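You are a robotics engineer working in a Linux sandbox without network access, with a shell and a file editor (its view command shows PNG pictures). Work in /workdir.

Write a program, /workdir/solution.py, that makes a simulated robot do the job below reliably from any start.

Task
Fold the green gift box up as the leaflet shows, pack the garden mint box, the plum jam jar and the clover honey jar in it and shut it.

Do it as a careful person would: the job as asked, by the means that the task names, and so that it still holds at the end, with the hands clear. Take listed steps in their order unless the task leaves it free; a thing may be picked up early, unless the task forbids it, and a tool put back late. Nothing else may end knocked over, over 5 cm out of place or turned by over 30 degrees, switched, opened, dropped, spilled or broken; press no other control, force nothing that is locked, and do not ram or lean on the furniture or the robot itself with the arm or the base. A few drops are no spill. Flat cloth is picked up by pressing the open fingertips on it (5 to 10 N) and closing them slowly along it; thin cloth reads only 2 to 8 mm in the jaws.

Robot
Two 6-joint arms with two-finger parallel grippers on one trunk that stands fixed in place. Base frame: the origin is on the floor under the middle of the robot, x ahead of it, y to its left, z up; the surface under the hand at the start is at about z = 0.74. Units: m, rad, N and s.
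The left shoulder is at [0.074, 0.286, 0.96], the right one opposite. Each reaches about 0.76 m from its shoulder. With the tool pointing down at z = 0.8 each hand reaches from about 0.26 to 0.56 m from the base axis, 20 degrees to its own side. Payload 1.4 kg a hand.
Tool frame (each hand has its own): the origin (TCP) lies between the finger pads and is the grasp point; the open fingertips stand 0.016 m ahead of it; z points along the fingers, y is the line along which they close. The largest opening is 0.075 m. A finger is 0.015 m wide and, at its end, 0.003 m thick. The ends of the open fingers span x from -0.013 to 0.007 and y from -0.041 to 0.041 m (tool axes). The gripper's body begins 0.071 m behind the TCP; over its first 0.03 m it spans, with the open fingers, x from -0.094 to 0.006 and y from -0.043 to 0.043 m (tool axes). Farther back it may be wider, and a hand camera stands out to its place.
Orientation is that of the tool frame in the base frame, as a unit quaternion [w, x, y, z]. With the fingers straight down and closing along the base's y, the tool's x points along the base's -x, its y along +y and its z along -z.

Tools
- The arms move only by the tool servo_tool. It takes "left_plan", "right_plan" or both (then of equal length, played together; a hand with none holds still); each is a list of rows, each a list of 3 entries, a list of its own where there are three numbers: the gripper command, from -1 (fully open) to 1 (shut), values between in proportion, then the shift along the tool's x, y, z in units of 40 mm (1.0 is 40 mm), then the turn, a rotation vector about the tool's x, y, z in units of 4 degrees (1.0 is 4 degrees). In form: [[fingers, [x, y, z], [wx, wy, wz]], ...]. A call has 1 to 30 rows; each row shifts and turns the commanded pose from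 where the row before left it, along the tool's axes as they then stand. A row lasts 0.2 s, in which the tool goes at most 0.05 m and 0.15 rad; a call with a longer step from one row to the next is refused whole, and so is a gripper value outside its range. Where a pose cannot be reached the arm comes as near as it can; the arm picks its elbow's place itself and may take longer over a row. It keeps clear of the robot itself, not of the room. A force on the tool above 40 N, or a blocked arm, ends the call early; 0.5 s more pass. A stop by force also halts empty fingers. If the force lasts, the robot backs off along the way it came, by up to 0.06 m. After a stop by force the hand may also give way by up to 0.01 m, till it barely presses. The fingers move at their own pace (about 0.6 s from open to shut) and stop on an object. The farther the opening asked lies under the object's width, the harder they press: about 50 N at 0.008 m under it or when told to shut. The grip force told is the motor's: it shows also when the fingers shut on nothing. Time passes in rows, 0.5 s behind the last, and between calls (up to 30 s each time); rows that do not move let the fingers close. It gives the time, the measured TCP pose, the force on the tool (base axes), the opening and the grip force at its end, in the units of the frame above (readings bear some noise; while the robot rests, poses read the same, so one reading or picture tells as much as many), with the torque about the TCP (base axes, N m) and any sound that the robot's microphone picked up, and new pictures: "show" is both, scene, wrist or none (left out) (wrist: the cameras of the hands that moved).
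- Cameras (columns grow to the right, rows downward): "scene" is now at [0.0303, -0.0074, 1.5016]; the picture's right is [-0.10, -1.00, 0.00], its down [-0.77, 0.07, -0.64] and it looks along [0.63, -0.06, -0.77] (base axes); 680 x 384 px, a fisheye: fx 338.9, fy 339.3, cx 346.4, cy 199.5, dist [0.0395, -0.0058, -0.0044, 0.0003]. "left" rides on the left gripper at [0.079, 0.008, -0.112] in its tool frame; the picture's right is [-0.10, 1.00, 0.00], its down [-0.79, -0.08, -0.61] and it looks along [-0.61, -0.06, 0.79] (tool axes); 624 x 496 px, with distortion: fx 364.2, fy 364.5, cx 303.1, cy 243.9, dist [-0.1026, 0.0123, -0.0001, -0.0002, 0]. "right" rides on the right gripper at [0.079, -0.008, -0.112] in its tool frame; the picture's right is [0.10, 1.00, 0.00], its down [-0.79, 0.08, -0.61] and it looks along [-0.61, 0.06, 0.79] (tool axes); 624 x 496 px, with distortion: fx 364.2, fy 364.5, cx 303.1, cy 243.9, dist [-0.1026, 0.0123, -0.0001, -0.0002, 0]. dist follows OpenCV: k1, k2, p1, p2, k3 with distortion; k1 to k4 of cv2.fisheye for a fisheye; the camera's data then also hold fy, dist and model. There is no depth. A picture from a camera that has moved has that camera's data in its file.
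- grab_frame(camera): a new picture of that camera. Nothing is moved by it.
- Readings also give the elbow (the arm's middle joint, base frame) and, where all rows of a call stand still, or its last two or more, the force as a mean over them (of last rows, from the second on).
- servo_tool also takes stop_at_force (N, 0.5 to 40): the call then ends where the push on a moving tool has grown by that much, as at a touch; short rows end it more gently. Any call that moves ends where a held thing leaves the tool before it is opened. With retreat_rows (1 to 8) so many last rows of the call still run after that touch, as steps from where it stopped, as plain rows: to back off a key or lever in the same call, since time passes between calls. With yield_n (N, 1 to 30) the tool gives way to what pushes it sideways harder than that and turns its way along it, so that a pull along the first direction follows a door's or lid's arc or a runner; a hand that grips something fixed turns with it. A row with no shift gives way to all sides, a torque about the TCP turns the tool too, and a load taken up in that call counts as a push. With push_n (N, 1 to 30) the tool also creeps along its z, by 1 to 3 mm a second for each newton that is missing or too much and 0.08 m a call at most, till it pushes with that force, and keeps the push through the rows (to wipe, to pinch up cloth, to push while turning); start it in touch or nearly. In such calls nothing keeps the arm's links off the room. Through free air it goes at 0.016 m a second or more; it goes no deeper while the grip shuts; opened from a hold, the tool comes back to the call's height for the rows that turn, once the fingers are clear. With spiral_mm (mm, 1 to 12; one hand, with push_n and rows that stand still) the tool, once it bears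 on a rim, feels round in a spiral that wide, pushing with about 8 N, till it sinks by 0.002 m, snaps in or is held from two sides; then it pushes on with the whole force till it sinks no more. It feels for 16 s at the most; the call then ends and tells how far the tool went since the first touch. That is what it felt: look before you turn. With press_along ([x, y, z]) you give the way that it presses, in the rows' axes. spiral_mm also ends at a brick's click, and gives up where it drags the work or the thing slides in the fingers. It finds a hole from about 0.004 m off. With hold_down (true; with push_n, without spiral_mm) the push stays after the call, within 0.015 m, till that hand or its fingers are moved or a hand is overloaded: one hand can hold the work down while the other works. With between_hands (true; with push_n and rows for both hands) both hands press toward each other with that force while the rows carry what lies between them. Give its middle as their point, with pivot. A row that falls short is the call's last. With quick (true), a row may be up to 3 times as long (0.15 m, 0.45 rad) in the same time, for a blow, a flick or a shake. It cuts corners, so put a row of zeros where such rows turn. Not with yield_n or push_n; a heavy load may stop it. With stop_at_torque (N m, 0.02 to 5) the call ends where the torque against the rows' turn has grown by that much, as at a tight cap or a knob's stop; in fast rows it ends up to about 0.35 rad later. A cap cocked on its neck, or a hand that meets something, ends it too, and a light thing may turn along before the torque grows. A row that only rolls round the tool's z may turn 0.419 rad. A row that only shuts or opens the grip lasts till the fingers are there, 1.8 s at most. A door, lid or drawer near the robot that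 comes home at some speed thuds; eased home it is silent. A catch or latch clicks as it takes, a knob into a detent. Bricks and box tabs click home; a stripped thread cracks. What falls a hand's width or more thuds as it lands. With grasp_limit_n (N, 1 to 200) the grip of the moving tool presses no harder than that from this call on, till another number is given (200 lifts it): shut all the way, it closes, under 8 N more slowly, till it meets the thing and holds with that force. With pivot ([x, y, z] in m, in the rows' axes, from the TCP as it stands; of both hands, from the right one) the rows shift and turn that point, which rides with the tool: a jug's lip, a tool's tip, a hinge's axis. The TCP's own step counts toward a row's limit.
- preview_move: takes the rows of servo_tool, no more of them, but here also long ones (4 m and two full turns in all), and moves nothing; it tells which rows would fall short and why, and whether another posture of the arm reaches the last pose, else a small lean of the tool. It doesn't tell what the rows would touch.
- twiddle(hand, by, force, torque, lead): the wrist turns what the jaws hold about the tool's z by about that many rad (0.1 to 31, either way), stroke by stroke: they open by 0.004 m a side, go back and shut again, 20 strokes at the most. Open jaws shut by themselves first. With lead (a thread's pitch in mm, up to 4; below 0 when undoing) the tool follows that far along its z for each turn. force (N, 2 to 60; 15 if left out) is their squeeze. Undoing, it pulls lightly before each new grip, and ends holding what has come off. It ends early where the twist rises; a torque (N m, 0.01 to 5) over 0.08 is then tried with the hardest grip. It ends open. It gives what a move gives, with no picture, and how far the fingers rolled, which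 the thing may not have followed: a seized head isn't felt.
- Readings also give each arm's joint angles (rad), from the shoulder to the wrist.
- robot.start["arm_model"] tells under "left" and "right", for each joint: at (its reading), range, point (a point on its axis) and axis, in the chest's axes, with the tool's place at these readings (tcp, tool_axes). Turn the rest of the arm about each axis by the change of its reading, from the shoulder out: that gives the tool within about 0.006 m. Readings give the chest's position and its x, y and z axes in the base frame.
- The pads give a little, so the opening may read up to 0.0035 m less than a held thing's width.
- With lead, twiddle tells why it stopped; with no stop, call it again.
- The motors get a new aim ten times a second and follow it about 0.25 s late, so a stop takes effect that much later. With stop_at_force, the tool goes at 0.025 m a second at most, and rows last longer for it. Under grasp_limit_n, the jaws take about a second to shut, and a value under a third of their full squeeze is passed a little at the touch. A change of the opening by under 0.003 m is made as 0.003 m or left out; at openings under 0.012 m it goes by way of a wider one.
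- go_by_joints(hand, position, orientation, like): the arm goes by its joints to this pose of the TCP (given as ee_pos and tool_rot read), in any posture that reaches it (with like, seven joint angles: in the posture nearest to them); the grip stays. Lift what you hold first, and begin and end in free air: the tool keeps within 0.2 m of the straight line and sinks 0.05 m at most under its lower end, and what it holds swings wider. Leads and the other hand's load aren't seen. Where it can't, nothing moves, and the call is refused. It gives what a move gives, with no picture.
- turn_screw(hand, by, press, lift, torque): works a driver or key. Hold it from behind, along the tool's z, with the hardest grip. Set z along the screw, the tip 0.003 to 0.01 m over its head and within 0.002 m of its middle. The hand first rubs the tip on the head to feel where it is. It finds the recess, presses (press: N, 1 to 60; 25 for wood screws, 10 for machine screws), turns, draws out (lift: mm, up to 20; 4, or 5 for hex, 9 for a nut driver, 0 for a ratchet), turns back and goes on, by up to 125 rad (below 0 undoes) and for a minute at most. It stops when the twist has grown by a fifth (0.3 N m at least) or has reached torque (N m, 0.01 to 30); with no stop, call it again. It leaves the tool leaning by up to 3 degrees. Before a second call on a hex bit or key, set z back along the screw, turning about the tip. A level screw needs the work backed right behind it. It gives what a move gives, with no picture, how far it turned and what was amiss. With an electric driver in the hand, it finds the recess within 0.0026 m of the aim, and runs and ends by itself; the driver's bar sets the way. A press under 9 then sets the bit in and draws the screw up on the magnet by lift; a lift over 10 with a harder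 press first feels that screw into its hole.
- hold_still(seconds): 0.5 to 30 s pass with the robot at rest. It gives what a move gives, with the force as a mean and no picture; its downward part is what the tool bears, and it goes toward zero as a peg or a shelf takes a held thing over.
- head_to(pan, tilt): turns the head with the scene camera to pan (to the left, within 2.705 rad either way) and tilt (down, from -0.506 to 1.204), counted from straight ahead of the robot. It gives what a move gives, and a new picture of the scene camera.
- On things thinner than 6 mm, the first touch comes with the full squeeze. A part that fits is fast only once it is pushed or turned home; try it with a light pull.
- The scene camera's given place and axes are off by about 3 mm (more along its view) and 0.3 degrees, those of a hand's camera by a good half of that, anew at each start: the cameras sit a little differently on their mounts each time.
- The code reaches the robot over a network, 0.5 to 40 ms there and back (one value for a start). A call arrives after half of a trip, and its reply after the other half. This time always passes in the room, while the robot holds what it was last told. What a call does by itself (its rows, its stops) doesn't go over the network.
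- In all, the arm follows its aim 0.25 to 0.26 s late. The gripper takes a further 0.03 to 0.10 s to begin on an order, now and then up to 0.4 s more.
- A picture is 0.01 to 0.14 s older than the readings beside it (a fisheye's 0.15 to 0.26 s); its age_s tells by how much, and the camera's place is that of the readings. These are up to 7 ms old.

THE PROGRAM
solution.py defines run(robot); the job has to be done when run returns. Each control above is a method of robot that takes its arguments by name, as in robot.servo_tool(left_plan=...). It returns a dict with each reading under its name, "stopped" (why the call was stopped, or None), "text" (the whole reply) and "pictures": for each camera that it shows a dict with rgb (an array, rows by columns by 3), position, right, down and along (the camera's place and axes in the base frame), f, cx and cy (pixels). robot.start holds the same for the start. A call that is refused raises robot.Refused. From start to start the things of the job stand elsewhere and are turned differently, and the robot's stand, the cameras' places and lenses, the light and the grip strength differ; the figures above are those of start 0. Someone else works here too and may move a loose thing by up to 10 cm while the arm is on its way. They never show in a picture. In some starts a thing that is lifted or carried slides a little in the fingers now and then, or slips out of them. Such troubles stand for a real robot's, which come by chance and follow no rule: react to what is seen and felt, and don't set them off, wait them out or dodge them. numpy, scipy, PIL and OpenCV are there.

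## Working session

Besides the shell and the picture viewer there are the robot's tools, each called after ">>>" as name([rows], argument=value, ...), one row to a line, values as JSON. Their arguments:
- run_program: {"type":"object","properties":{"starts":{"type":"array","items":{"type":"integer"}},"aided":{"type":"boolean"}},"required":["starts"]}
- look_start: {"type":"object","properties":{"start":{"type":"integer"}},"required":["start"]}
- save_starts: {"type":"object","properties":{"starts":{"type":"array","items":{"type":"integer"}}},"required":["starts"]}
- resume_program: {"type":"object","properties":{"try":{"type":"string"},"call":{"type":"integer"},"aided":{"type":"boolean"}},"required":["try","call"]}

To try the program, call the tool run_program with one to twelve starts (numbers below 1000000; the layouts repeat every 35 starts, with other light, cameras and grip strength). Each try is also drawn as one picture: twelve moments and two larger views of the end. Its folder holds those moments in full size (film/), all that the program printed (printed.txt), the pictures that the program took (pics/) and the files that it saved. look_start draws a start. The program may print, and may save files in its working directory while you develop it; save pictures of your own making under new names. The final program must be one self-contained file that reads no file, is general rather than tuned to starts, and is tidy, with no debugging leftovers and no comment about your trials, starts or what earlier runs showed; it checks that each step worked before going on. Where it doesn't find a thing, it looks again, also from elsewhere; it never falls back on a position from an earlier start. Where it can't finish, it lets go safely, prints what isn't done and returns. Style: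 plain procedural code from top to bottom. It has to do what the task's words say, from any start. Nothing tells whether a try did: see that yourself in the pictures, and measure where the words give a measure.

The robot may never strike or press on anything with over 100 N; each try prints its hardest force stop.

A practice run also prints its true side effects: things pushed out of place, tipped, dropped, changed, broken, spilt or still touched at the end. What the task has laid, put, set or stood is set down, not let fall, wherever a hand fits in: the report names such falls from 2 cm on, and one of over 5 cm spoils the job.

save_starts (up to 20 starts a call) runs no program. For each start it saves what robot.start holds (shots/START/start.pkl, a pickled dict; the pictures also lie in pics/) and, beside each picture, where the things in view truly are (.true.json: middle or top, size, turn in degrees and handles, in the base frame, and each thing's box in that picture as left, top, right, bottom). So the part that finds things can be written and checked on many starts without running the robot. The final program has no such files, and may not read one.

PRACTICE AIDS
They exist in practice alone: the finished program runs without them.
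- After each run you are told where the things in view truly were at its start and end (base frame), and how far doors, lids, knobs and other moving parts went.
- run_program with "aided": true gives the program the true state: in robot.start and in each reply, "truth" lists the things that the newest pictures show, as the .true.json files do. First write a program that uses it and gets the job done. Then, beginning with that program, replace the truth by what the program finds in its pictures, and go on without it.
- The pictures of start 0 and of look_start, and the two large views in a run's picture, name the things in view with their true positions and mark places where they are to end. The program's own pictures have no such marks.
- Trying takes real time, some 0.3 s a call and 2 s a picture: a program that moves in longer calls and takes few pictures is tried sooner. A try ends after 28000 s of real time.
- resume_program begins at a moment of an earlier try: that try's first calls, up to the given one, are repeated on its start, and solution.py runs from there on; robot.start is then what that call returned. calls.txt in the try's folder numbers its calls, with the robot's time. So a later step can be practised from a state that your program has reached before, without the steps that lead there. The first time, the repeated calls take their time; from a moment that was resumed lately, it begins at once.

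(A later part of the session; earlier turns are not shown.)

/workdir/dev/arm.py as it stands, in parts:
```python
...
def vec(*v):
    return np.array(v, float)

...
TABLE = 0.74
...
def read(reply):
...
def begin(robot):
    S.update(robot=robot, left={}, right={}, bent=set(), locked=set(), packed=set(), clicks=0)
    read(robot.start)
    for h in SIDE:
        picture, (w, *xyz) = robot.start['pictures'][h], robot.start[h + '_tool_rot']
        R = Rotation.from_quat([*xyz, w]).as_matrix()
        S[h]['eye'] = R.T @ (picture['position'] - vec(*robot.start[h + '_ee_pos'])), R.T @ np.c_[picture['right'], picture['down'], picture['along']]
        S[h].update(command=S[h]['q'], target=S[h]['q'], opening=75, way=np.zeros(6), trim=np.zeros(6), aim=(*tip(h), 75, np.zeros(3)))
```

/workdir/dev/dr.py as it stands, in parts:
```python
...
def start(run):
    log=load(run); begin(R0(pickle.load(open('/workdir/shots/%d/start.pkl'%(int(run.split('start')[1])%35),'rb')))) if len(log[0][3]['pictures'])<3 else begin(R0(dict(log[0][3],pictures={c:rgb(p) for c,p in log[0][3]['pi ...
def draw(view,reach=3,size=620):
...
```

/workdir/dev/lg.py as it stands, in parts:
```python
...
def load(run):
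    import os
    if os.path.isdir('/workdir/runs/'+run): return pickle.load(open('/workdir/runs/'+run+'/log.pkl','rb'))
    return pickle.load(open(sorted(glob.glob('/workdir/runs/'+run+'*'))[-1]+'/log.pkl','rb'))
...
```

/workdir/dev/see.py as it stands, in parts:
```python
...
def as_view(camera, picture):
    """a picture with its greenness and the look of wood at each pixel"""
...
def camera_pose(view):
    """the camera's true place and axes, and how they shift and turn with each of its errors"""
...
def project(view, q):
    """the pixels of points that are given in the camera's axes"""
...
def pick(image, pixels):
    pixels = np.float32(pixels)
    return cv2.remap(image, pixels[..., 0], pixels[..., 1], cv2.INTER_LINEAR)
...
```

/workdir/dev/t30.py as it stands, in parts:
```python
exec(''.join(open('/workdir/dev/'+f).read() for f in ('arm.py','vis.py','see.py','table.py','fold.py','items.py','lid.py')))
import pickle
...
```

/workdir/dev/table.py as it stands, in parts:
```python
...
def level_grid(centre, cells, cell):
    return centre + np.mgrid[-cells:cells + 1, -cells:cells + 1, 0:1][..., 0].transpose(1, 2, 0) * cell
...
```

>>> resume_program(try="096_start53", call=1190, aided=true)

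```text
start 53: the program ran to its end; ended at 1485 s after 143 calls; force stops 0; side effects: none; picture: runs/099_start53/film.png
truly, at the start (base frame, m): green gift box middle [0.382, 0.179, 0.741], turned -50.0 degrees; garden mint box middle [0.364, -0.166, 0.758], turned 68.0 degrees; green gift box inside top [0.385, 0.182, 0.743], turned -50.0 degrees; plum jam jar middle [0.517, -0.229, 0.764], turned 68.0 degrees; clover honey jar middle [0.441, -0.197, 0.764], turned 68.0 degrees; green gift box front wall middle [0.313, 0.121, 0.741], turned to 0.0 degrees (shut 90.0, open 0.0); preserves tray middle [0.439, -0.197, 0.745], turned 68.0 degrees; green gift box left front ear middle [0.235, 0.214, 0.741], turned to -0.0 degrees (shut 90.0, open 0.0); green gift box right front ear middle [0.392, 0.029, 0.741], turned to -0.0 degrees (shut 90.0, open 0.0); green gift box left outer wall middle [0.298, 0.279, 0.741], turned to -0.0 degrees (shut 90.0, open 0.0); green gift box right outer wall middle [0.466, 0.08, 0.741], turned to -0.0 degrees (shut 90.0, open 0.0); green gift box left wall top middle [0.275, 0.305, 0.741], turned to -0.0 degrees (shut 90.0, open 0.0); green gift box back wall middle [0.451, 0.238, 0.741], turned to -0.0 degrees (shut 90.0, open 0.0); green gift box right wall top middle [0.488, 0.054, 0.741], turned to 0.0 degrees (shut 90.0, open 0.0); green gift box left inner wall middle [0.253, 0.331, 0.741], turned to 0.0 degrees (shut 90.0, open 0.0); green gift box left back ear middle [0.371, 0.33, 0.741], turned to 0.0 degrees (shut 90.0, open 0.0)
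truly, at the end (base frame, m): green gift box middle [0.423, 0.17, 0.741], turned -87.0 degrees; garden mint box middle [0.43, 0.129, 0.756], turned 4.0 degrees; clover honey jar middle [0.405, 0.207, 0.762], turned 60.0 degrees; green gift box left wall top middle [0.417, 0.265, 0.805], turned to 86.9 degrees (shut 90.0, open 0.0); green gift box left outer wall middle [0.417, 0.268, 0.773], turned to 89.6 degrees (shut 90.0, open 0.0); green gift box left lid wing middle [0.418, 0.257, 0.779], turned to 89.1 degrees (shut 90.0, open 0.0); green gift box lid middle [0.423, 0.17, 0.802], turned to 91.1 degrees (shut 90.0, open 0.0); green gift box front wall middle [0.363, 0.166, 0.773], turned to 89.2 degrees (shut 90.0, open 0.0); preserves tray middle [0.434, -0.199, 0.745], turned 64.0 degrees; green gift box right wall top middle [0.428, 0.075, 0.805], turned to 85.4 degrees (shut 90.0, open 0.0); green gift box right inner wall middle [0.428, 0.078, 0.774], turned to 94.0 degrees (shut 90.0, open 0.0)
truly, parts that move: green gift box front wall turns from 90 (shut) to 0 (open) degrees: 0 at the start, 0 to 89.5 on the way, 89.2 at the end; green gift box left front ear turns from 90 (shut) to 0 (open) degrees: -0 at the start, -0 to 89.5 on the way, 89.5 at the end; green gift box right front ear turns from 90 (shut) to 0 (open) degrees: -0 at the start, -0 to 89.5 on the way, 89.5 at the end; green gift box left outer wall turns from 90 (shut) to 0 (open) degrees: -0 at the start, -0 to 89.6 on the way, 89.6 at the end; green gift box right outer wall turns from 90 (shut) to 0 (open) degrees: -0 at the start, -0 to 89.6 on the way, 89.6 at the end; green gift box left wall top turns from 90 (shut) to 0 (open) degrees: -0 at the start, -0 to 87.1 on the way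, 86.9 at the end; green gift box back wall turns from 90 (shut) to 0 (open) degrees: -0 at the start, -0 to 91.2 on the way, 91.2 at the end; green gift box right wall top turns from 90 (shut) to 0 (open) degrees: 0 at the start, 0 to 85.5 on the way, 85.4 at the end
```

```bash
cd /workdir/dev && ./sm 099; grep -E "guide_tuck_in:1[1-9]|guide_tuck_in:2" ../runs/099*/out.txt | grep -v settled | sed -E 's/  +/ /g; s/ ?\[ ?/[/g; s/F=90.*B=/B=/; s/ [lr](t|i|be|w|fe|o)=[0-9]+//g' | cut -c1-100 | head -40; ./mk tidy
```

```text
== 099_start53

 m #68 guide_tuck_in:11 l[-7.1 76.6 43.8] err[3. 1. 8.] F[-0. -2. -0.] w 0.0 43.0
 m #72 guide_tuck_in:13 l[-10.3 65.3 38.5] err[-0. -3. 3.] F[-1. 3. -0.] w 0.0 43.2
 m #73 guide_tuck_in:16 l[-10.5 64.6 38.6] err[-1. -3. 3.] F[0. -0. 0.] w 0.0 43.0
 m #73 guide_tuck_in:16 r[-0.1 -19.8 147.6] err[1. 6. 6.] F[-2. 2. 2.] w 41.4 1.1
 T #76 guide_tuck_in:18 ([0.415, 0.17, 0.741], -87.0, 0) B=91 lid=31 tuck=98
 m #77 guide_tuck_in:16 l[-10.9 63.1 38.9] err[-1. -5. 3.] F[-1. 1. 0.] w 0.0 42.7
 m #77 guide_tuck_in:16 r[1.2 -23.1 132.9] err[3. 7. 5.] F[-1. 1. 3.] w 41.4 0.6
 T #80 guide_tuck_in:18 ([0.415, 0.17, 0.741], -87.0, 0) B=91 lid=38 tuck=110
 m #81 guide_tuck_in:16 l[-11.4 60.6 38.4] err[-1. -7. 2.] F[-1. 0. 0.] w 0.0 43.2
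 m #81 guide_tuck_in:16 r[3.1 -23.5 115.2] err[5. 6. -0.] F[-0. -1. 5.] w 38.9 4.5
 T #84 guide_tuck_in:18 ([0.423, 0.17, 0.741], -87.0, 0) B=91 lid=50 tuck=112
 m #85 guide_tuck_in:16 l[-10.6 62.1 38.1] err[-1. -6. 2.] F[-1. 2. 0.] w 0.0 43.1
 m #85 guide_tuck_in:16 r[3.4 -25.6 102.3] err[5. 6. 0.] F[-0. -3. 6.] w 38.7 3.2
 T #88 guide_tuck_in:18 ([0.423, 0.17, 0.741], -87.0, 0) B=91 lid=56 tuck=115
 m #89 guide_tuck_in:16 l[-10.6 62.1 38.1] err[-1. -6. 2.] F[-1. -2. 0.] w 0.0 43.4
 m #89 guide_tuck_in:16 r[2.7 -32.7 80.5] err[4. 1. -6.] F[2. -2. 5.] w 46.4 2.7
 T #92 guide_tuck_in:18 ([0.423, 0.17, 0.741], -87.0, 0) B=91 lid=71 tuck=104
 m #93 guide_tuck_in:19 l[-11.2 63.1 37.9] err[-1. -5. 2.] F[-1. -2. -0.] w 0.0 43.3
 m #93 guide_tuck_in:19 r[7.2 -55.5 61.2] err[9. -16. -23.] F[2. -2. 2.] w 52.4 0.5
 m #94 guide_tuck_in:20 l[-11.8 64.4 37.8] err[-2. -4. 2.] F[-0. 1. 1.] w 0.0 43.1
 m #94 guide_tuck_in:20 r[4. -56.9 64.5] err[5. -7. -15.] F[2. -2. 5.] w 71.6 0.0
 T #95 guide_tuck_in:21 ([0.423, 0.17, 0.741], -87.0, 0) F=89 B=91 lid=91 tuck=88
 m #96 guide_tuck_in:22 l[-193.5 48.8 109.9] err[-4. -1. -0.] F[-1. 3. 0.] w 0.0 43.3
```

>>> run_program(starts=[56,58,59,63,65,66], aided=true)

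```text
start 56: the program ran to its end; ended at 1277 s after 1078 calls; force stops 0; side effects: none; picture: runs/100_start56/film.png
truly, at the start (base frame, m): green gift box middle [0.422, 0.102, 0.741], turned -49.0 degrees; garden mint box middle [0.563, -0.229, 0.758], turned -56.0 degrees; green gift box inside top [0.425, 0.105, 0.743], turned -49.0 degrees; plum jam jar middle [0.425, -0.321, 0.764], turned -56.0 degrees; clover honey jar middle [0.494, -0.275, 0.764], turned -56.0 degrees; green gift box left front ear middle [0.275, 0.134, 0.741], turned to -0.0 degrees (shut 90.0, open 0.0); green gift box front wall middle [0.354, 0.042, 0.741], turned to 0.0 degrees (shut 90.0, open 0.0); green gift box left outer wall middle [0.336, 0.2, 0.741], turned to -0.0 degrees (shut 90.0, open 0.0); green gift box left wall top middle [0.312, 0.226, 0.741], turned to 0.0 degrees (shut 90.0, open 0.0); green gift box left inner wall middle [0.29, 0.251, 0.741], turned to 0.0 degrees (shut 90.0, open 0.0); green gift box left back ear middle [0.408, 0.252, 0.741], turned to 0.0 degrees (shut 90.0, open 0.0); green gift box back wall middle [0.49, 0.162, 0.741], turned to -0.0 degrees (shut 90.0, open 0.0); green gift box right front ear middle [0.435, -0.048, 0.741], turned to -0.0 degrees (shut 90.0, open 0.0); green gift box right outer wall middle [0.508, 0.005, 0.741], turned to -0.0 degrees (shut 90.0, open 0.0); green gift box right wall top middle [0.531, -0.021, 0.741], turned to 0.0 degrees (shut 90.0, open 0.0); green gift box right back ear middle [0.569, 0.07, 0.741], turned to 0.0 degrees (shut 90.0, open 0.0)
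truly, at the end (base frame, m): green gift box middle [0.419, 0.175, 0.741], turned -86.0 degrees; garden mint box middle [0.422, 0.133, 0.756], turned 4.0 degrees; clover honey jar middle [0.4, 0.214, 0.762], turned -56.0 degrees; green gift box left wall top middle [0.413, 0.27, 0.805], turned to 88.0 degrees (shut 90.0, open 0.0); green gift box left outer wall middle [0.413, 0.273, 0.773], turned to 89.6 degrees (shut 90.0, open 0.0); green gift box left lid wing middle [0.414, 0.26, 0.779], turned to 95.9 degrees (shut 90.0, open 0.0); preserves tray middle [0.496, -0.274, 0.745], turned -56.0 degrees; green gift box lid middle [0.419, 0.175, 0.802], turned to 91.1 degrees (shut 90.0, open 0.0); green gift box front wall middle [0.36, 0.171, 0.773], turned to 89.2 degrees (shut 90.0, open 0.0); green gift box right wall top middle [0.425, 0.08, 0.805], turned to 86.7 degrees (shut 90.0, open 0.0); green gift box right inner wall middle [0.425, 0.084, 0.774], turned to 92.6 degrees (shut 90.0, open 0.0); green gift box right outer wall middle [0.426, 0.077, 0.773], turned to 89.6 degrees (shut 90.0, open 0.0)
truly, parts that move: green gift box left front ear turns from 90 (shut) to 0 (open) degrees: -0 at the start, -32.5 to 154.4 on the way, 89.5 at the end; green gift box front wall turns from 90 (shut) to 0 (open) degrees: 0 at the start, 0 to 148.1 on the way, 89.2 at the end; green gift box left outer wall turns from 90 (shut) to 0 (open) degrees: -0 at the start, -0 to 90.5 on the way, 89.6 at the end; green gift box left wall top turns from 90 (shut) to 0 (open) degrees: 0 at the start, -0.6 to 89.8 on the way, 88 at the end; green gift box left inner wall turns from 90 (shut) to 0 (open) degrees: 0 at the start, 0 to 139.8 on the way, 91.3 at the end;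 green gift box left back ear turns from 90 (shut) to 0 (open) degrees: 0 at the start, 0 to 146.8 on the way, 89.5 at the end; green gift box back wall turns from 90 (shut) to 0 (open) degrees: -0 at the start, -0.2 to 91.2 on the way, 91.2 at the end; green gift box right front ear turns from 90 (shut) to 0 (open) degrees: -0 at the start, -32.5 to 156 on the way, 89.5 at the end

start 58: the program ran to its end; ended at 1379 s after 1138 calls; force stops 1, the hardest at 40 N; side effects: none; picture: runs/100_start58/film.png
truly, at the start (base frame, m): green gift box middle [0.443, 0.162, 0.741], turned -110.0 degrees; garden mint box middle [0.382, -0.175, 0.758], turned 71.0 degrees; green gift box inside top [0.447, 0.161, 0.743], turned -110.0 degrees; plum jam jar middle [0.539, -0.228, 0.764], turned 71.0 degrees; clover honey jar middle [0.461, -0.201, 0.764], turned 71.0 degrees; green gift box right front ear middle [0.318, 0.079, 0.741], turned to -0.0 degrees (shut 90.0, open 0.0); green gift box front wall middle [0.358, 0.193, 0.741], turned to 0.0 degrees (shut 90.0, open 0.0); green gift box right outer wall middle [0.398, 0.04, 0.741], turned to -0.0 degrees (shut 90.0, open 0.0); green gift box right wall top middle [0.386, 0.007, 0.741], turned to 0.0 degrees (shut 90.0, open 0.0); green gift box right inner wall middle [0.374, -0.025, 0.741], turned to 0.0 degrees (shut 90.0, open 0.0); green gift box right back ear middle [0.485, 0.018, 0.741], turned to 0.0 degrees (shut 90.0, open 0.0); green gift box left front ear middle [0.401, 0.307, 0.741], turned to -0.0 degrees (shut 90.0, open 0.0); green gift box back wall middle [0.528, 0.131, 0.741], turned to -0.0 degrees (shut 90.0, open 0.0); green gift box left outer wall middle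 [0.488, 0.284, 0.741], turned to -0.0 degrees (shut 90.0, open 0.0); green gift box left wall top middle [0.5, 0.317, 0.741], turned to 0.0 degrees (shut 90.0, open 0.0); green gift box left back ear middle [0.569, 0.245, 0.741], turned to 0.0 degrees (shut 90.0, open 0.0)
truly, at the end (base frame, m): green gift box middle [0.414, 0.177, 0.741], turned -87.0 degrees; garden mint box middle [0.42, 0.138, 0.756], turned 3.0 degrees; clover honey jar middle [0.396, 0.214, 0.762], turned 62.0 degrees; green gift box left wall top middle [0.408, 0.272, 0.805], turned to 88.4 degrees (shut 90.0, open 0.0); green gift box left outer wall middle [0.408, 0.276, 0.773], turned to 89.6 degrees (shut 90.0, open 0.0); green gift box left lid wing middle [0.409, 0.264, 0.779], turned to 89.1 degrees (shut 90.0, open 0.0); green gift box lid middle [0.414, 0.177, 0.802], turned to 91.1 degrees (shut 90.0, open 0.0); green gift box front wall middle [0.354, 0.174, 0.773], turned to 89.2 degrees (shut 90.0, open 0.0); green gift box tuck flap middle [0.357, 0.174, 0.772], turned to 88.5 degrees (shut 90.0, open 0.0); preserves tray middle [0.461, -0.202, 0.745], turned 69.0 degrees; green gift box right wall top middle [0.419, 0.082, 0.805], turned to 86.6 degrees (shut 90.0, open 0.0); green gift box right outer wall middle [0.419, 0.079, 0.773], turned to 89.6 degrees (shut 90.0, open 0.0)
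truly, parts that move: green gift box right front ear turns from 90 (shut) to 0 (open) degrees: -0 at the start, -27.9 to 156 on the way, 89.5 at the end; green gift box front wall turns from 90 (shut) to 0 (open) degrees: 0 at the start, 0 to 146.9 on the way, 89.2 at the end; green gift box right outer wall turns from 90 (shut) to 0 (open) degrees: -0 at the start, -0.1 to 90.4 on the way, 89.6 at the end; green gift box right wall top turns from 90 (shut) to 0 (open) degrees: 0 at the start, -1 to 89.2 on the way, 86.6 at the end; green gift box right inner wall turns from 90 (shut) to 0 (open) degrees: 0 at the start, 0 to 140.3 on the way, 92.7 at the end; green gift box right back ear turns from 90 (shut) to 0 (open) degrees: 0 at the start, 0 to 149.1 on the way, 89.5 at the end; green gift box left front ear turns from 90 (shut) to 0 (open) degrees: -0 at the start, -27.9 to 154.8 on the way, 89.5 at the end; green gift box back wall turns from 90 (shut) to 0 (open) degrees: -0 at the start, -0.2 to 91.3 on the way, 91.2 at the end

start 59: the program ran to its end; ended at 1242 s after 1036 calls; force stops 0; side effects: none; picture: runs/100_start59/film.png
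truly, at the start (base frame, m): green gift box middle [0.354, 0.13, 0.741], turned -102.0 degrees; garden mint box middle [0.553, -0.182, 0.758], turned -82.0 degrees; green gift box inside top [0.358, 0.129, 0.743], turned -102.0 degrees; plum jam jar middle [0.389, -0.204, 0.764], turned -82.0 degrees; clover honey jar middle [0.471, -0.193, 0.764], turned -82.0 degrees; green gift box front wall middle [0.265, 0.149, 0.741], turned to 0.0 degrees (shut 90.0, open 0.0); green gift box left front ear middle [0.292, 0.267, 0.741], turned to -0.0 degrees (shut 90.0, open 0.0); green gift box right front ear middle [0.241, 0.03, 0.741], turned to -0.0 degrees (shut 90.0, open 0.0); green gift box left outer wall middle [0.381, 0.257, 0.741], turned to -0.0 degrees (shut 90.0, open 0.0); green gift box back wall middle [0.442, 0.111, 0.741], turned to -0.0 degrees (shut 90.0, open 0.0); green gift box right outer wall middle [0.326, 0.003, 0.741], turned to -0.0 degrees (shut 90.0, open 0.0); green gift box left wall top middle [0.389, 0.291, 0.741], turned to 0.0 degrees (shut 90.0, open 0.0); green gift box right wall top middle [0.319, -0.031, 0.741], turned to 0.0 degrees (shut 90.0, open 0.0); green gift box left back ear middle [0.466, 0.229, 0.741], turned to 0.0 degrees (shut 90.0, open 0.0); green gift box right back ear middle [0.415, -0.008, 0.741], turned to 0.0 degrees (shut 90.0, open 0.0); green gift box left inner wall middle [0.396, 0.324, 0.741], turned to 0.0 degrees (shut 90.0, open 0.0)
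truly, at the end (base frame, m): green gift box middle [0.416, 0.163, 0.741], turned -88.0 degrees; garden mint box middle [0.429, 0.12, 0.756], turned -179.0 degrees; clover honey jar middle [0.405, 0.201, 0.762], turned -92.0 degrees; green gift box left wall top middle [0.413, 0.258, 0.805], turned to 87.9 degrees (shut 90.0, open 0.0); green gift box left outer wall middle [0.413, 0.261, 0.773], turned to 89.6 degrees (shut 90.0, open 0.0); green gift box left inner wall middle [0.413, 0.254, 0.774], turned to 91.4 degrees (shut 90.0, open 0.0); green gift box left lid wing middle [0.414, 0.248, 0.779], turned to 94.6 degrees (shut 90.0, open 0.0); green gift box lid middle [0.417, 0.163, 0.802], turned to 91.1 degrees (shut 90.0, open 0.0); green gift box front wall middle [0.357, 0.161, 0.773], turned to 89.2 degrees (shut 90.0, open 0.0); green gift box tuck flap middle [0.36, 0.161, 0.772], turned to 88.5 degrees (shut 90.0, open 0.0); preserves tray middle [0.475, -0.206, 0.745], turned -82.0 degrees; green gift box right wall top middle [0.42, 0.068, 0.805], turned to 86.9 degrees (shut 90.0, open 0.0); green gift box right inner wall middle [0.42, 0.071, 0.774], turned to 92.4 degrees (shut 90.0, open 0.0)
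truly, parts that move: green gift box front wall turns from 90 (shut) to 0 (open) degrees: 0 at the start, 0 to 146 on the way, 89.2 at the end; green gift box left front ear turns from 90 (shut) to 0 (open) degrees: -0 at the start, -26.4 to 155.3 on the way, 89.5 at the end; green gift box right front ear turns from 90 (shut) to 0 (open) degrees: -0 at the start, -26.4 to 155.2 on the way, 89.5 at the end; green gift box left outer wall turns from 90 (shut) to 0 (open) degrees: -0 at the start, -0.1 to 90.5 on the way, 89.6 at the end; green gift box back wall turns from 90 (shut) to 0 (open) degrees: -0 at the start, -0.3 to 91.2 on the way, 91.2 at the end; green gift box right outer wall turns from 90 (shut) to 0 (open) degrees: -0 at the start, -0 to 90.5 on the way, 89.6 at the end; green gift box left wall top turns from 90 (shut) to 0 (open) degrees: 0 at the start, -1.4 to 90 on the way, 87.9 at the end; green gift box right wall top turns from 90 (shut) to 0 (open) degrees: 0 at the start, -0.7 to 90.6 on the way, 86.9 at the end

start 63: the program ran to its end; ended at 1342 s after 1115 calls; force stops 0; side effects: none; picture: runs/100_start63/film.png
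truly, at the start (base frame, m): green gift box middle [0.466, 0.299, 0.741], turned -109.0 degrees; garden mint box middle [0.408, -0.206, 0.758], turned 167.0 degrees; green gift box inside top [0.47, 0.298, 0.743], turned -109.0 degrees; plum jam jar middle [0.446, -0.044, 0.764], turned 167.0 degrees; clover honey jar middle [0.427, -0.125, 0.764], turned 167.0 degrees; green gift box right front ear middle [0.342, 0.214, 0.741], turned to -0.0 degrees (shut 90.0, open 0.0); green gift box right wall top middle [0.412, 0.143, 0.741], turned to 0.0 degrees (shut 90.0, open 0.0); green gift box right inner wall middle [0.401, 0.111, 0.741], turned to 0.0 degrees (shut 90.0, open 0.0); green gift box right outer wall middle [0.424, 0.176, 0.741], turned to -0.0 degrees (shut 90.0, open 0.0); green gift box front wall middle [0.381, 0.329, 0.741], turned to 0.0 degrees (shut 90.0, open 0.0); green gift box right back ear middle [0.511, 0.156, 0.741], turned to 0.0 degrees (shut 90.0, open 0.0); green gift box back wall middle [0.552, 0.27, 0.741], turned to -0.0 degrees (shut 90.0, open 0.0); green gift box left front ear middle [0.421, 0.443, 0.741], turned to -0.0 degrees (shut 90.0, open 0.0); preserves tray middle [0.427, -0.127, 0.745], turned 167.0 degrees; green gift box left outer wall middle [0.508, 0.422, 0.741], turned to -0.0 degrees (shut 90.0, open 0.0); green gift box right lid wing middle [0.6, 0.136, 0.741], turned to 0.0 degrees (shut 90.0, open 0.0)
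truly, at the end (base frame, m): green gift box middle [0.411, 0.172, 0.741], turned -92.0 degrees; garden mint box middle [0.414, 0.13, 0.756], turned 178.0 degrees; clover honey jar middle [0.401, 0.212, 0.762], turned 173.0 degrees; green gift box left wall top middle [0.414, 0.267, 0.805], turned to 87.6 degrees (shut 90.0, open 0.0); green gift box left outer wall middle [0.414, 0.27, 0.773], turned to 89.6 degrees (shut 90.0, open 0.0); green gift box left lid wing middle [0.414, 0.259, 0.779], turned to 89.1 degrees (shut 90.0, open 0.0); green gift box left inner wall middle [0.414, 0.263, 0.774], turned to 91.7 degrees (shut 90.0, open 0.0); green gift box lid middle [0.411, 0.172, 0.802], turned to 91.1 degrees (shut 90.0, open 0.0); green gift box front wall middle [0.352, 0.174, 0.773], turned to 89.2 degrees (shut 90.0, open 0.0); green gift box tuck flap middle [0.355, 0.173, 0.772], turned to 88.5 degrees (shut 90.0, open 0.0); preserves tray middle [0.421, -0.136, 0.745], turned 167.0 degrees; green gift box right wall top middle [0.408, 0.077, 0.805], turned to 85.7 degrees (shut 90.0, open 0.0); green gift box right outer wall middle [0.408, 0.073, 0.773], turned to 89.6 degrees (shut 90.0, open 0.0)
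truly, parts that move: green gift box right front ear turns from 90 (shut) to 0 (open) degrees: -0 at the start, -28.7 to 154.5 on the way, 89.5 at the end; green gift box right wall top turns from 90 (shut) to 0 (open) degrees: 0 at the start, -0.9 to 89.6 on the way, 85.7 at the end; green gift box right inner wall turns from 90 (shut) to 0 (open) degrees: 0 at the start, 0 to 139.7 on the way, 93.6 at the end; green gift box right outer wall turns from 90 (shut) to 0 (open) degrees: -0 at the start, -0.1 to 90.4 on the way, 89.6 at the end; green gift box front wall turns from 90 (shut) to 0 (open) degrees: 0 at the start, 0 to 147.3 on the way, 89.2 at the end; green gift box right back ear turns from 90 (shut) to 0 (open) degrees: 0 at the start, 0 to 149.5 on the way, 89.5 at the end; green gift box back wall turns from 90 (shut) to 0 (open) degrees: -0 at the start, -0.2 to 91.2 on the way, 91.2 at the end; green gift box left front ear turns from 90 (shut) to 0 (open) degrees: -0 at the start, -28.7 to 154.7 on the way, 89.5 at the end

start 65: the program ran to its end; ended at 1284 s after 1035 calls; force stops 0; side effects: none; picture: runs/100_start65/film.png
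truly, at the start (base frame, m): green gift box middle [0.456, 0.274, 0.741], turned -108.0 degrees; garden mint box middle [0.626, -0.175, 0.758], turned -118.0 degrees; green gift box inside top [0.459, 0.273, 0.743], turned -108.0 degrees; plum jam jar middle [0.479, -0.097, 0.764], turned -118.0 degrees; clover honey jar middle [0.553, -0.136, 0.764], turned -118.0 degrees; green gift box right front ear middle [0.333, 0.186, 0.741], turned to -0.0 degrees (shut 90.0, open 0.0); green gift box front wall middle [0.37, 0.302, 0.741], turned to 0.0 degrees (shut 90.0, open 0.0); green gift box right outer wall middle [0.415, 0.15, 0.741], turned to -0.0 degrees (shut 90.0, open 0.0); green gift box right wall top middle [0.405, 0.117, 0.741], turned to 0.0 degrees (shut 90.0, open 0.0); green gift box right inner wall middle [0.394, 0.085, 0.741], turned to 0.0 degrees (shut 90.0, open 0.0); green gift box right back ear middle [0.503, 0.131, 0.741], turned to 0.0 degrees (shut 90.0, open 0.0); green gift box left front ear middle [0.408, 0.417, 0.741], turned to -0.0 degrees (shut 90.0, open 0.0); green gift box back wall middle [0.542, 0.246, 0.741], turned to -0.0 degrees (shut 90.0, open 0.0); green gift box left outer wall middle [0.496, 0.398, 0.741], turned to -0.0 degrees (shut 90.0, open 0.0); green gift box left wall top middle [0.507, 0.431, 0.741], turned to 0.0 degrees (shut 90.0, open 0.0); green gift box left back ear middle [0.578, 0.362, 0.741], turned to 0.0 degrees (shut 90.0, open 0.0)
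truly, at the end (base frame, m): green gift box middle [0.41, 0.171, 0.741], turned -87.0 degrees; garden mint box middle [0.415, 0.134, 0.756], turned -176.0 degrees; clover honey jar middle [0.394, 0.216, 0.762], turned -121.0 degrees; green gift box left wall top middle [0.404, 0.266, 0.805], turned to 87.4 degrees (shut 90.0, open 0.0); green gift box left outer wall middle [0.404, 0.269, 0.773], turned to 89.6 degrees (shut 90.0, open 0.0); green gift box left lid wing middle [0.405, 0.258, 0.779], turned to 89.1 degrees (shut 90.0, open 0.0); green gift box lid middle [0.41, 0.171, 0.802], turned to 91.1 degrees (shut 90.0, open 0.0); green gift box front wall middle [0.35, 0.168, 0.773], turned to 89.2 degrees (shut 90.0, open 0.0); green gift box tuck flap middle [0.353, 0.168, 0.772], turned to 88.5 degrees (shut 90.0, open 0.0); green gift box right wall top middle [0.415, 0.076, 0.805], turned to 86.1 degrees (shut 90.0, open 0.0)
truly, parts that move: green gift box right front ear turns from 90 (shut) to 0 (open) degrees: -0 at the start, -17.8 to 155.4 on the way, 89.5 at the end; green gift box front wall turns from 90 (shut) to 0 (open) degrees: 0 at the start, 0 to 142.9 on the way, 89.2 at the end; green gift box right outer wall turns from 90 (shut) to 0 (open) degrees: -0 at the start, -0 to 90.8 on the way, 89.6 at the end; green gift box right wall top turns from 90 (shut) to 0 (open) degrees: 0 at the start, -1.3 to 90 on the way, 86.1 at the end; green gift box right inner wall turns from 90 (shut) to 0 (open) degrees: 0 at the start, 0 to 138.3 on the way, 93.2 at the end; green gift box right back ear turns from 90 (shut) to 0 (open) degrees: 0 at the start, 0 to 148.9 on the way, 89.5 at the end; green gift box left front ear turns from 90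 (shut) to 0 (open) degrees: -0 at the start, -17.8 to 156.3 on the way, 89.5 at the end; green gift box back wall turns from 90 (shut) to 0 (open) degrees: -0 at the start, -0.1 to 91.3 on the way, 91.2 at the end

start 66: the program ran to its end; ended at 1312 s after 1085 calls; force stops 0; side effects: none; picture: runs/100_start66/film.png
truly, at the start (base frame, m): green gift box middle [0.357, 0.109, 0.741], turned -76.0 degrees; garden mint box middle [0.41, -0.24, 0.758], turned 118.0 degrees; green gift box inside top [0.36, 0.11, 0.743], turned -76.0 degrees; plum jam jar middle [0.557, -0.161, 0.764], turned 118.0 degrees; clover honey jar middle [0.483, -0.201, 0.764], turned 118.0 degrees; green gift box front wall middle [0.269, 0.088, 0.741], turned to 0.0 degrees (shut 90.0, open 0.0); green gift box right front ear middle [0.299, -0.03, 0.741], turned to -0.0 degrees (shut 90.0, open 0.0); green gift box right inner wall middle [0.404, -0.084, 0.741], turned to 0.0 degrees (shut 90.0, open 0.0); green gift box right outer wall middle [0.388, -0.017, 0.741], turned to -0.0 degrees (shut 90.0, open 0.0); preserves tray middle [0.482, -0.202, 0.745], turned 118.0 degrees; green gift box right wall top middle [0.396, -0.051, 0.741], turned to 0.0 degrees (shut 90.0, open 0.0); green gift box left front ear middle [0.241, 0.206, 0.741], turned to -0.0 degrees (shut 90.0, open 0.0); green gift box back wall middle [0.445, 0.131, 0.741], turned to -0.0 degrees (shut 90.0, open 0.0); green gift box left outer wall middle [0.325, 0.236, 0.741], turned to -0.0 degrees (shut 90.0, open 0.0); green gift box right back ear middle [0.472, 0.013, 0.741], turned to 0.0 degrees (shut 90.0, open 0.0); green gift box left wall top middle [0.317, 0.269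, 0.741], turned to 0.0 degrees (shut 90.0, open 0.0)
truly, at the end (base frame, m): green gift box middle [0.405, 0.169, 0.741], turned -89.0 degrees; garden mint box middle [0.414, 0.126, 0.756], turned -179.0 degrees; clover honey jar middle [0.393, 0.206, 0.762], turned 113.0 degrees; green gift box left wall top middle [0.404, 0.265, 0.805], turned to 87.3 degrees (shut 90.0, open 0.0); green gift box left outer wall middle [0.404, 0.268, 0.773], turned to 89.6 degrees (shut 90.0, open 0.0); green gift box left lid wing middle [0.404, 0.257, 0.779], turned to 89.1 degrees (shut 90.0, open 0.0); green gift box lid middle [0.405, 0.169, 0.802], turned to 91.1 degrees (shut 90.0, open 0.0); green gift box front wall middle [0.345, 0.169, 0.773], turned to 89.2 degrees (shut 90.0, open 0.0); preserves tray middle [0.482, -0.203, 0.745], turned 119.0 degrees; green gift box right wall top middle [0.406, 0.074, 0.805], turned to 87.8 degrees (shut 90.0, open 0.0); green gift box right inner wall middle [0.406, 0.078, 0.774], turned to 91.5 degrees (shut 90.0, open 0.0); green gift box right outer wall middle [0.406, 0.071, 0.773], turned to 89.6 degrees (shut 90.0, open 0.0)
truly, parts that move: green gift box front wall turns from 90 (shut) to 0 (open) degrees: 0 at the start, 0 to 148 on the way, 89.2 at the end; green gift box right front ear turns from 90 (shut) to 0 (open) degrees: -0 at the start, -31.6 to 156.6 on the way, 89.5 at the end; green gift box right inner wall turns from 90 (shut) to 0 (open) degrees: 0 at the start, 0 to 140 on the way, 91.5 at the end; green gift box right outer wall turns from 90 (shut) to 0 (open) degrees: -0 at the start, -0.1 to 90.4 on the way, 89.6 at the end; green gift box right wall top turns from 90 (shut) to 0 (open)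 degrees: 0 at the start, -2.8 to 90.3 on the way, 87.8 at the end; green gift box left front ear turns from 90 (shut) to 0 (open) degrees: -0 at the start, -31.6 to 155.2 on the way, 89.5 at the end; green gift box back wall turns from 90 (shut) to 0 (open) degrees: -0 at the start, -0.2 to 91.3 on the way, 91.2 at the end; green gift box left outer wall turns from 90 (shut) to 0 (open) degrees: -0 at the start, -0.1 to 90.5 on the way, 89.6 at the end
```

```bash
cd /workdir/dev && ./sm 100; for r in ../runs/100*; do echo -n "$(basename $r | cut -d t -f3):$(sed -n '/MARK ears/,/MARK front/p' $r/out.txt | grep -c 'pinch:24') "; done
```

```text
== 100_start56
plum 0 clove 0 clove 0 
== 100_start58
1 ! #275 pinch:29 STOP stopped in row 2 (left hand): the force on the tool passed its limit at 40 N (the readings are from after the 
1 Trying again, as a move was cut short
1 ! #334 pinch:29 STOP stopped in row 2 (left hand): the held thing left the tool; the commanded pose is now the measured one
plum 0 clove 0 clove 0 
== 100_start59
1 ! #344 pinch:29 STOP stopped in row 2 (right hand): the held thing left the tool; the commanded pose is now the measured one
1 ! #367 pinch:29 STOP stopped in row 2 (right hand): the held thing left the tool; the commanded pose is now the measured one
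plum 0 clove 0 clove 0 
== 100_start63
2 Trying again, as the garden mint box is not in the box
plum 0 clove 0 clove 0 
== 100_start65
plum 0 clove 0 clove 0 
== 100_start66
1 ! #261 pinch:29 STOP stopped in row 2 (left hand): the held thing left the tool; the commanded pose is now the measured one
1 ! #784 bring:1 STOP stopped in row 5 (right hand): the held thing left the tool; the commanded pose is now the measured one
1 Trying again, as the plum jam jar has slipped out
plum 0 clove 0 clove 0 
56:2 58:2 59:2 63:2 65:2 66:2 
```

```bash
cd /workdir/dev && f(){ sed -E 's/  +/ /g; s/ ?\[ ?/[/g; s/array//' | cut -c1-${W:-110}; }; grep -B8 -A3 "passed its limit" ../runs/100_start58/out.txt | f; echo; grep -B8 -A2 "passed its limit" ../runs/092_start68/out.txt | f; echo; sed -n '/MARK left/,/MARK pack/p' ../runs/100_start63/out.txt | grep -E "^item|^Try|set_down:5|release_item:4|move_item:17" | f | head -32; echo; sed -n '/MARK left/,/MARK pack/p' ../runs/100_start66/out.txt | grep -B7 -A8 "STOP" | f
```

```text
 m #268 pinch:20 settled l[199.9 0.2 11.1] err[1. 0. -1.] F[-1. -3. 0.] w 71.9 0.0
 m #269 pinch:21 l[199.2 -1.6 1.2] err[-0. -2. 0.] F[0. 2. 8.] w 71.9 0.0
 m #270 pinch:22 l[198.5 -1.8 -0.1] err[-1. -2. -1.] F[-1. 0. 13.] w 71.9 0.1
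 m #271 pinch:22 l[199.1 -3.1 -1.9] err[-0. -3. -3.] F[0. 2. 21.] w 71.6 0.0
 m #271 pinch:22 bear 24 l[199.1 -3.1 -1.9] err[-0. -3. -3.] F[0. 2. 21.] w 71.6 0.0
 m #272 pinch:24 l[197.8 -1.3 -1.1] err[2. -1. -2.] F[3. 2. 19.] w 64.5 15.2
 m #273 pinch:27 l[178.6 -6.2 21.7] err[-3. -6. -8.] F[-2. -2. 28.] w 59.8 6.2
 m #274 pinch:28 l[190.2 -4. 15.8] err[-1. -4. -5.] F[-0. -4. 27.] w 61.7 11.8
! #275 pinch:29 STOP stopped in row 2 (left hand): the force on the tool passed its limit at 40 N (the reading
Trying again, as a move was cut short
 m #277 persist:11 r[626.7 22.1 219.9] err[-0. -1. -0.] F[2. 2. 2.] w 74.7 0.0
 m #278 ease_off:3 l[196.5 -2.1 25.3] err[4. 0. 4.] F[-0. -1. 3.] w 72.5 0.1

L #228 pinch:14 380 170 -87 err -1 -3 0 70/0,85/0 rbe 24(22) | ri=24 rbe=22 li=26 lw=19
 m #229 pinch:19 l[122.9 86.8 12.2] err[-0. 1. -1.] F[1. 0. 1.] w 66.6 0.1
 m #229 pinch:20 settled l[122.9 86.8 12.2] err[-0. 1. -1.] F[1. 0. 1.] w 66.6 0.1
 m #230 pinch:21 l[122.3 85. 2.6] err[-1. -1. 0.] F[-1. 1. 10.] w 66.3 0.0
 m #231 pinch:22 l[121.4 84.5 1.7] err[-2. -2. -1.] F[-1. -0. 12.] w 66.3 0.1
 m #232 pinch:22 l[121. 84.1 0.3] err[-2. -2. -2.] F[-2. -0. 21.] w 66.3 0.1
 m #232 pinch:22 bear 24 l[121. 84.1 0.3] err[-2. -2. -2.] F[-2. -0. 21.] w 66.3 0.1
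 m #233 pinch:24 l[118.6 85.8 0.7] err[2. -0. -2.] F[3. 1. 19.] w 52.4 7.6
! #234 pinch:27 STOP stopped in row 22 (left hand): the force on the tool passed its limit at 40 N (the readin
Trying again, as a move was cut short
 m #236 persist:11 r[638. -77. 219.5] err[1. -2. -1.] F[-0. -1. 1.] w 74.8 0.0

item #679 garde s 1.09 ('err', ([-2., -1.]), -2) true[0.416, -0.429, 0.758] 0
item #679 plum s 0.00 None true[0.45, -0.266, 0.764] 0
item #679 clove s 0.74 ('err', ([1., -2.]), '') true[0.433, -0.347, 0.764] 0
item #683 garde r 0.90 ('err', ([53., 46.]), -160) true[0.416, -0.429, 0.758] 0
item #685 garde r 0.31 None true[0.416, -0.429, 0.758] 0
item #690 garde s 1.11 ('err', ([0., -1.]), -2) true[0.416, -0.429, 0.758] 0
item #690 plum s 0.00 None true[0.45, -0.266, 0.764] 0
item #690 clove s 0.71 ('err', ([1., -2.]), '') true[0.433, -0.347, 0.764] 0
item #694 garde r 0.83 ('err', ([53., 46.]), -160) true[0.416, -0.429, 0.758] 0
item #696 garde r 0.26 None true[0.416, -0.429, 0.758] 0
item #701 garde s 1.05 ('err', ([-3., -1.]), -2) true[0.416, -0.429, 0.758] 0
item #701 plum s 0.00 None true[0.45, -0.266, 0.764] 0
item #701 clove s 0.75 ('err', ([0., -4.]), '') true[0.433, -0.347, 0.764] 0
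item #705 garde r 0.88 ('err', ([55., 48.]), -160) true[0.416, -0.429, 0.758] 0
item #707 garde r 0.30 None true[0.416, -0.429, 0.758] 0
item #710 garde s 0.04 None true[544. -60. 18.] 0
Trying again, as the garden mint box is not in the box
item #732 garde s 1.10 ('err', ([-1., -1.]), -2) true[0.416, -0.429, 0.758] 0
item #732 plum s 0.00 None true[0.45, -0.266, 0.764] 0
item #732 clove s 0.73 ('err', ([1., -2.]), '') true[0.433, -0.347, 0.764] 0
item #736 garde r 0.83 ('err', ([54., 46.]), -160) true[0.416, -0.429, 0.758] 0
item #738 garde r 0.28 None true[0.416, -0.429, 0.758] 0
item #743 garde s 1.10 ('err', ([-1., -1.]), -2) true[0.416, -0.429, 0.758] 0
item #743 plum s 0.00 None true[0.45, -0.266, 0.764] 0
item #743 clove s 0.71 ('err', ([1., -3.]), '') true[0.433, -0.347, 0.764] 0
item #747 garde r 0.86 ('err', ([54., 47.]), -160) true[0.416, -0.429, 0.758] 0
item #749 garde r 0.29 None true[0.416, -0.429, 0.758] 0
item #754 garde s 1.07 ('err', ([-2., -1.]), -2) true[0.416, -0.429, 0.758] 0
item #754 plum s 0.00 None true[0.45, -0.266, 0.764] 0
item #754 clove s 0.74 ('err', ([0., -4.]), '') true[0.433, -0.347, 0.764] 0
item #758 garde r 0.87 ('err', ([55., 48.]), -160) true[0.416, -0.429, 0.758] 0
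item #760 garde r 0.29 None true[0.416, -0.429, 0.758] 0

L #777 pack:6 399 120 -82 err 7 5 -0 281/4 | F=89 rfe=90 ri=90 ro=90 rt=89 lfe=90 B=89 lo=90 rbe=90 lt=89 li=9
 m #779 move_item:7 r[345.7 125.7 62.1] err[-1. -3. -6.] F[-1. 0. 1.] w 70.1 0.0
 m #780 move_item:8 settled r[345.8 129.3 68.4] err[-1. 0. 0.] F[1. 0. -1.] w 70.1 0.0
item #781 plum r 0.35 ('err', ([19., 10.]), '') true[0.56, -0.21, 0.764] 0
 m #782 move_item:14 r[345.1 128.8 27.1] err[-1. -0. -1.] F[0. 1. 0.] w 70.1 0.0
 m #782 move_item:16 settled r[345.1 128.8 27.1] err[-1. -0. -1.] F[0. 1. 0.] w 70.1 0.0
 m #783 move_item:17 r[345. 129.2 27.1] err[-1. 0. -1.] F[0. -0. 2.] w 41.8 27.8
! #784 bring:1 STOP stopped in row 5 (right hand): the held thing left the tool; the commanded pose is now the
 m #786 bring:1 r[347.5 127.1 81.7] err[3. -2. -0.] F[-0. -1. -1.] w 1.9 0.1
Trying again, as the plum jam jar has slipped out
 m #788 persist:11 l[-356.4 -16.4 216. ] err[-1. -6. -4.] F[-1. 0. -1.] w 74.4 0.1
 m #789 ease_off:3 r[347.2 127.1 81.7] err[-0. -1. -1.] F[-0. 1. -1.] w 0.0 45.5
 m #790 withdraw:4 r[347.3 127.1 81.7] err[-0. -1. -1.] F[-0. 1. -0.] w 0.0 46.4
 m #791 withdraw:9 r[348.2 105.8 108.5] err[-0. 1. 1.] F[-0. 2. -1.] w 0.0 45.7
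 m #792 withdraw:9 r[348.7 82.2 122.9] err[-1. 0. 1.] F[-0. 3. -1.] w 0.0 46.3
 m #793 withdraw:9 r[348.5 81. 148.5] err[-1. -1. -2.] F[0. 0. -2.] w 0.0 45.7
```

```bash
cd /workdir/dev && RAW=1 python3 dr.py 100_start63 683 685 100_start66 781; sed -n '/MARK left/,/MARK pack/p' ../runs/100_start63/out.txt | grep -E "^item" | sed -E 's/  +/ /g; s/ ?\[ ?/[/g; s/array//' | grep garde | sed -n '23,40p'
```

```text
item #795 garde r 1.14 ('err', ([5., 1.]), 0) true[0.416, -0.429, 0.758] 0
item #822 garde s 1.12 ('err', ([1., 0.]), -1) true[37. -2. 16.] 0
```

View /workdir/dev/t.jpg

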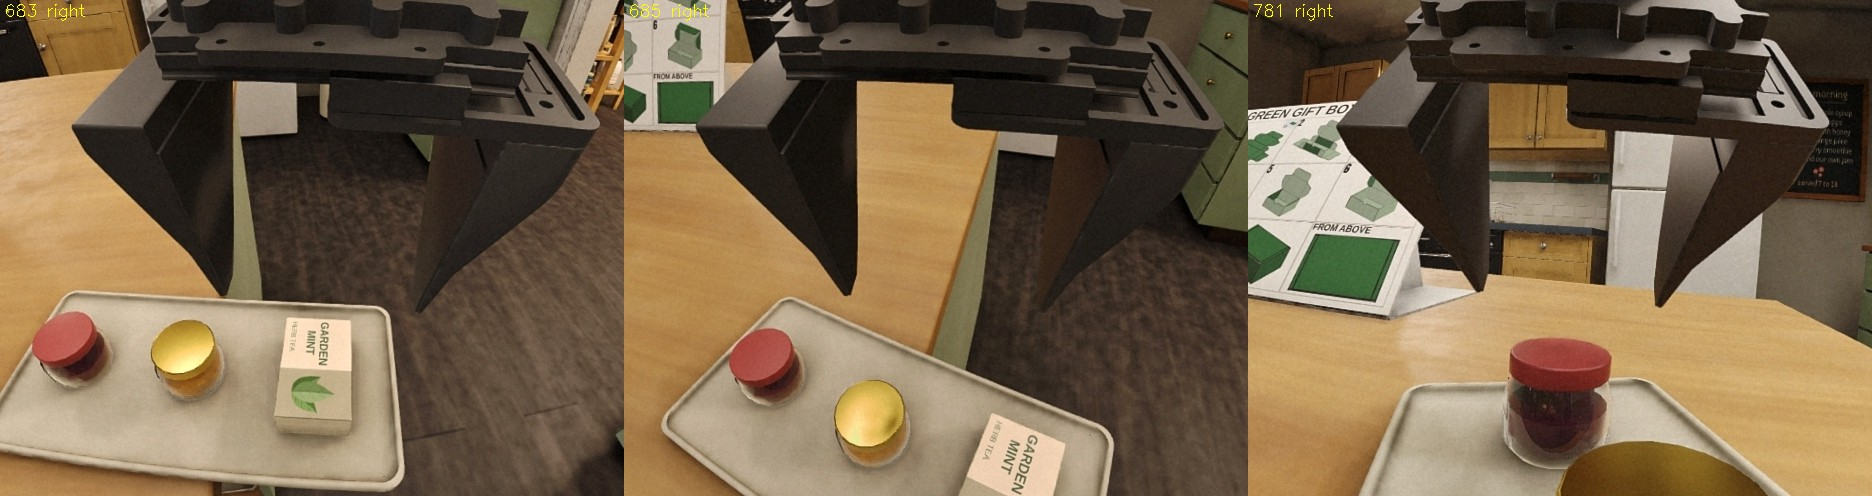

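```bash
cd /workdir/dev && grep -E "^tray|^table" ../runs/100_start63/out.txt | sed -E 's/  +/ /g; s/ ?\[ ?/[/g; s/array//' | cut -c1-140; cat > t33.py <<'E'
import sys,pickle,json
exec(''.join(open('/workdir/dev/'+f).read() for f in ('arm.py','vis.py','see.py','table.py')))
ims=[]
for s in map(int,sys.argv[1:]):
    st=pickle.load(open('/workdir/shots/%d/start.pkl'%s,'rb')); v=as_view('scene',st['pictures']['scene'])
    C,A,_=camera_pose(v); g=level_grid(vec(0.45,0,TABLE),170,0.004)[70:271]
    im=pick(v['rgb'],project(v,(g-C)@A))[::-1,::-1,::-1].copy()
    for y in np.arange(-0.6,0.61,0.1): cv2.line(im,(int(170-y/0.004),0),(int(170-y/0.004),6 if abs(y)>1e-3 else 14),(0,255,255))
    cv2.putText(im,str(s),(3,195),0,0.5,(0,255,255),1); ims.append(im)
while len(ims)%5: ims.append(ims[0]*0)
cv2.imwrite('t.jpg',np.vstack([np.hstack(ims[i:i+5]) for i in range(0,len(ims),5)]),[1,88])
E
python3 t33.py $(seq 0 34)
```

```text
table[0.32 0.796]
tray scene (([0.428, -0.128, 0.751]), np.float64(167.0))[[0.427, -0.127, 0.745], 167.0]
tray right (([0.441, -0.054, 0.751]), np.float64(167.0))[[0.427, -0.127, 0.745], 167.0]
tray right None[[0.427, -0.127, 0.745], 167.0]
tray scene (([0.433, -0.352, 0.751]), np.float64(168.0))[[0.432, -0.349, 0.745], 168.0]
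tray scene (([0.431, -0.35 , 0.751]), np.float64(168.0))[[0.432, -0.349, 0.745], 168.0]
tray right (([0.432, -0.347, 0.751]), np.float64(168.0))[[0.432, -0.349, 0.745], 168.0]
tray scene (([0.42 , -0.137, 0.751]), np.float64(167.0))[[0.421, -0.136, 0.745], 167.0]
```

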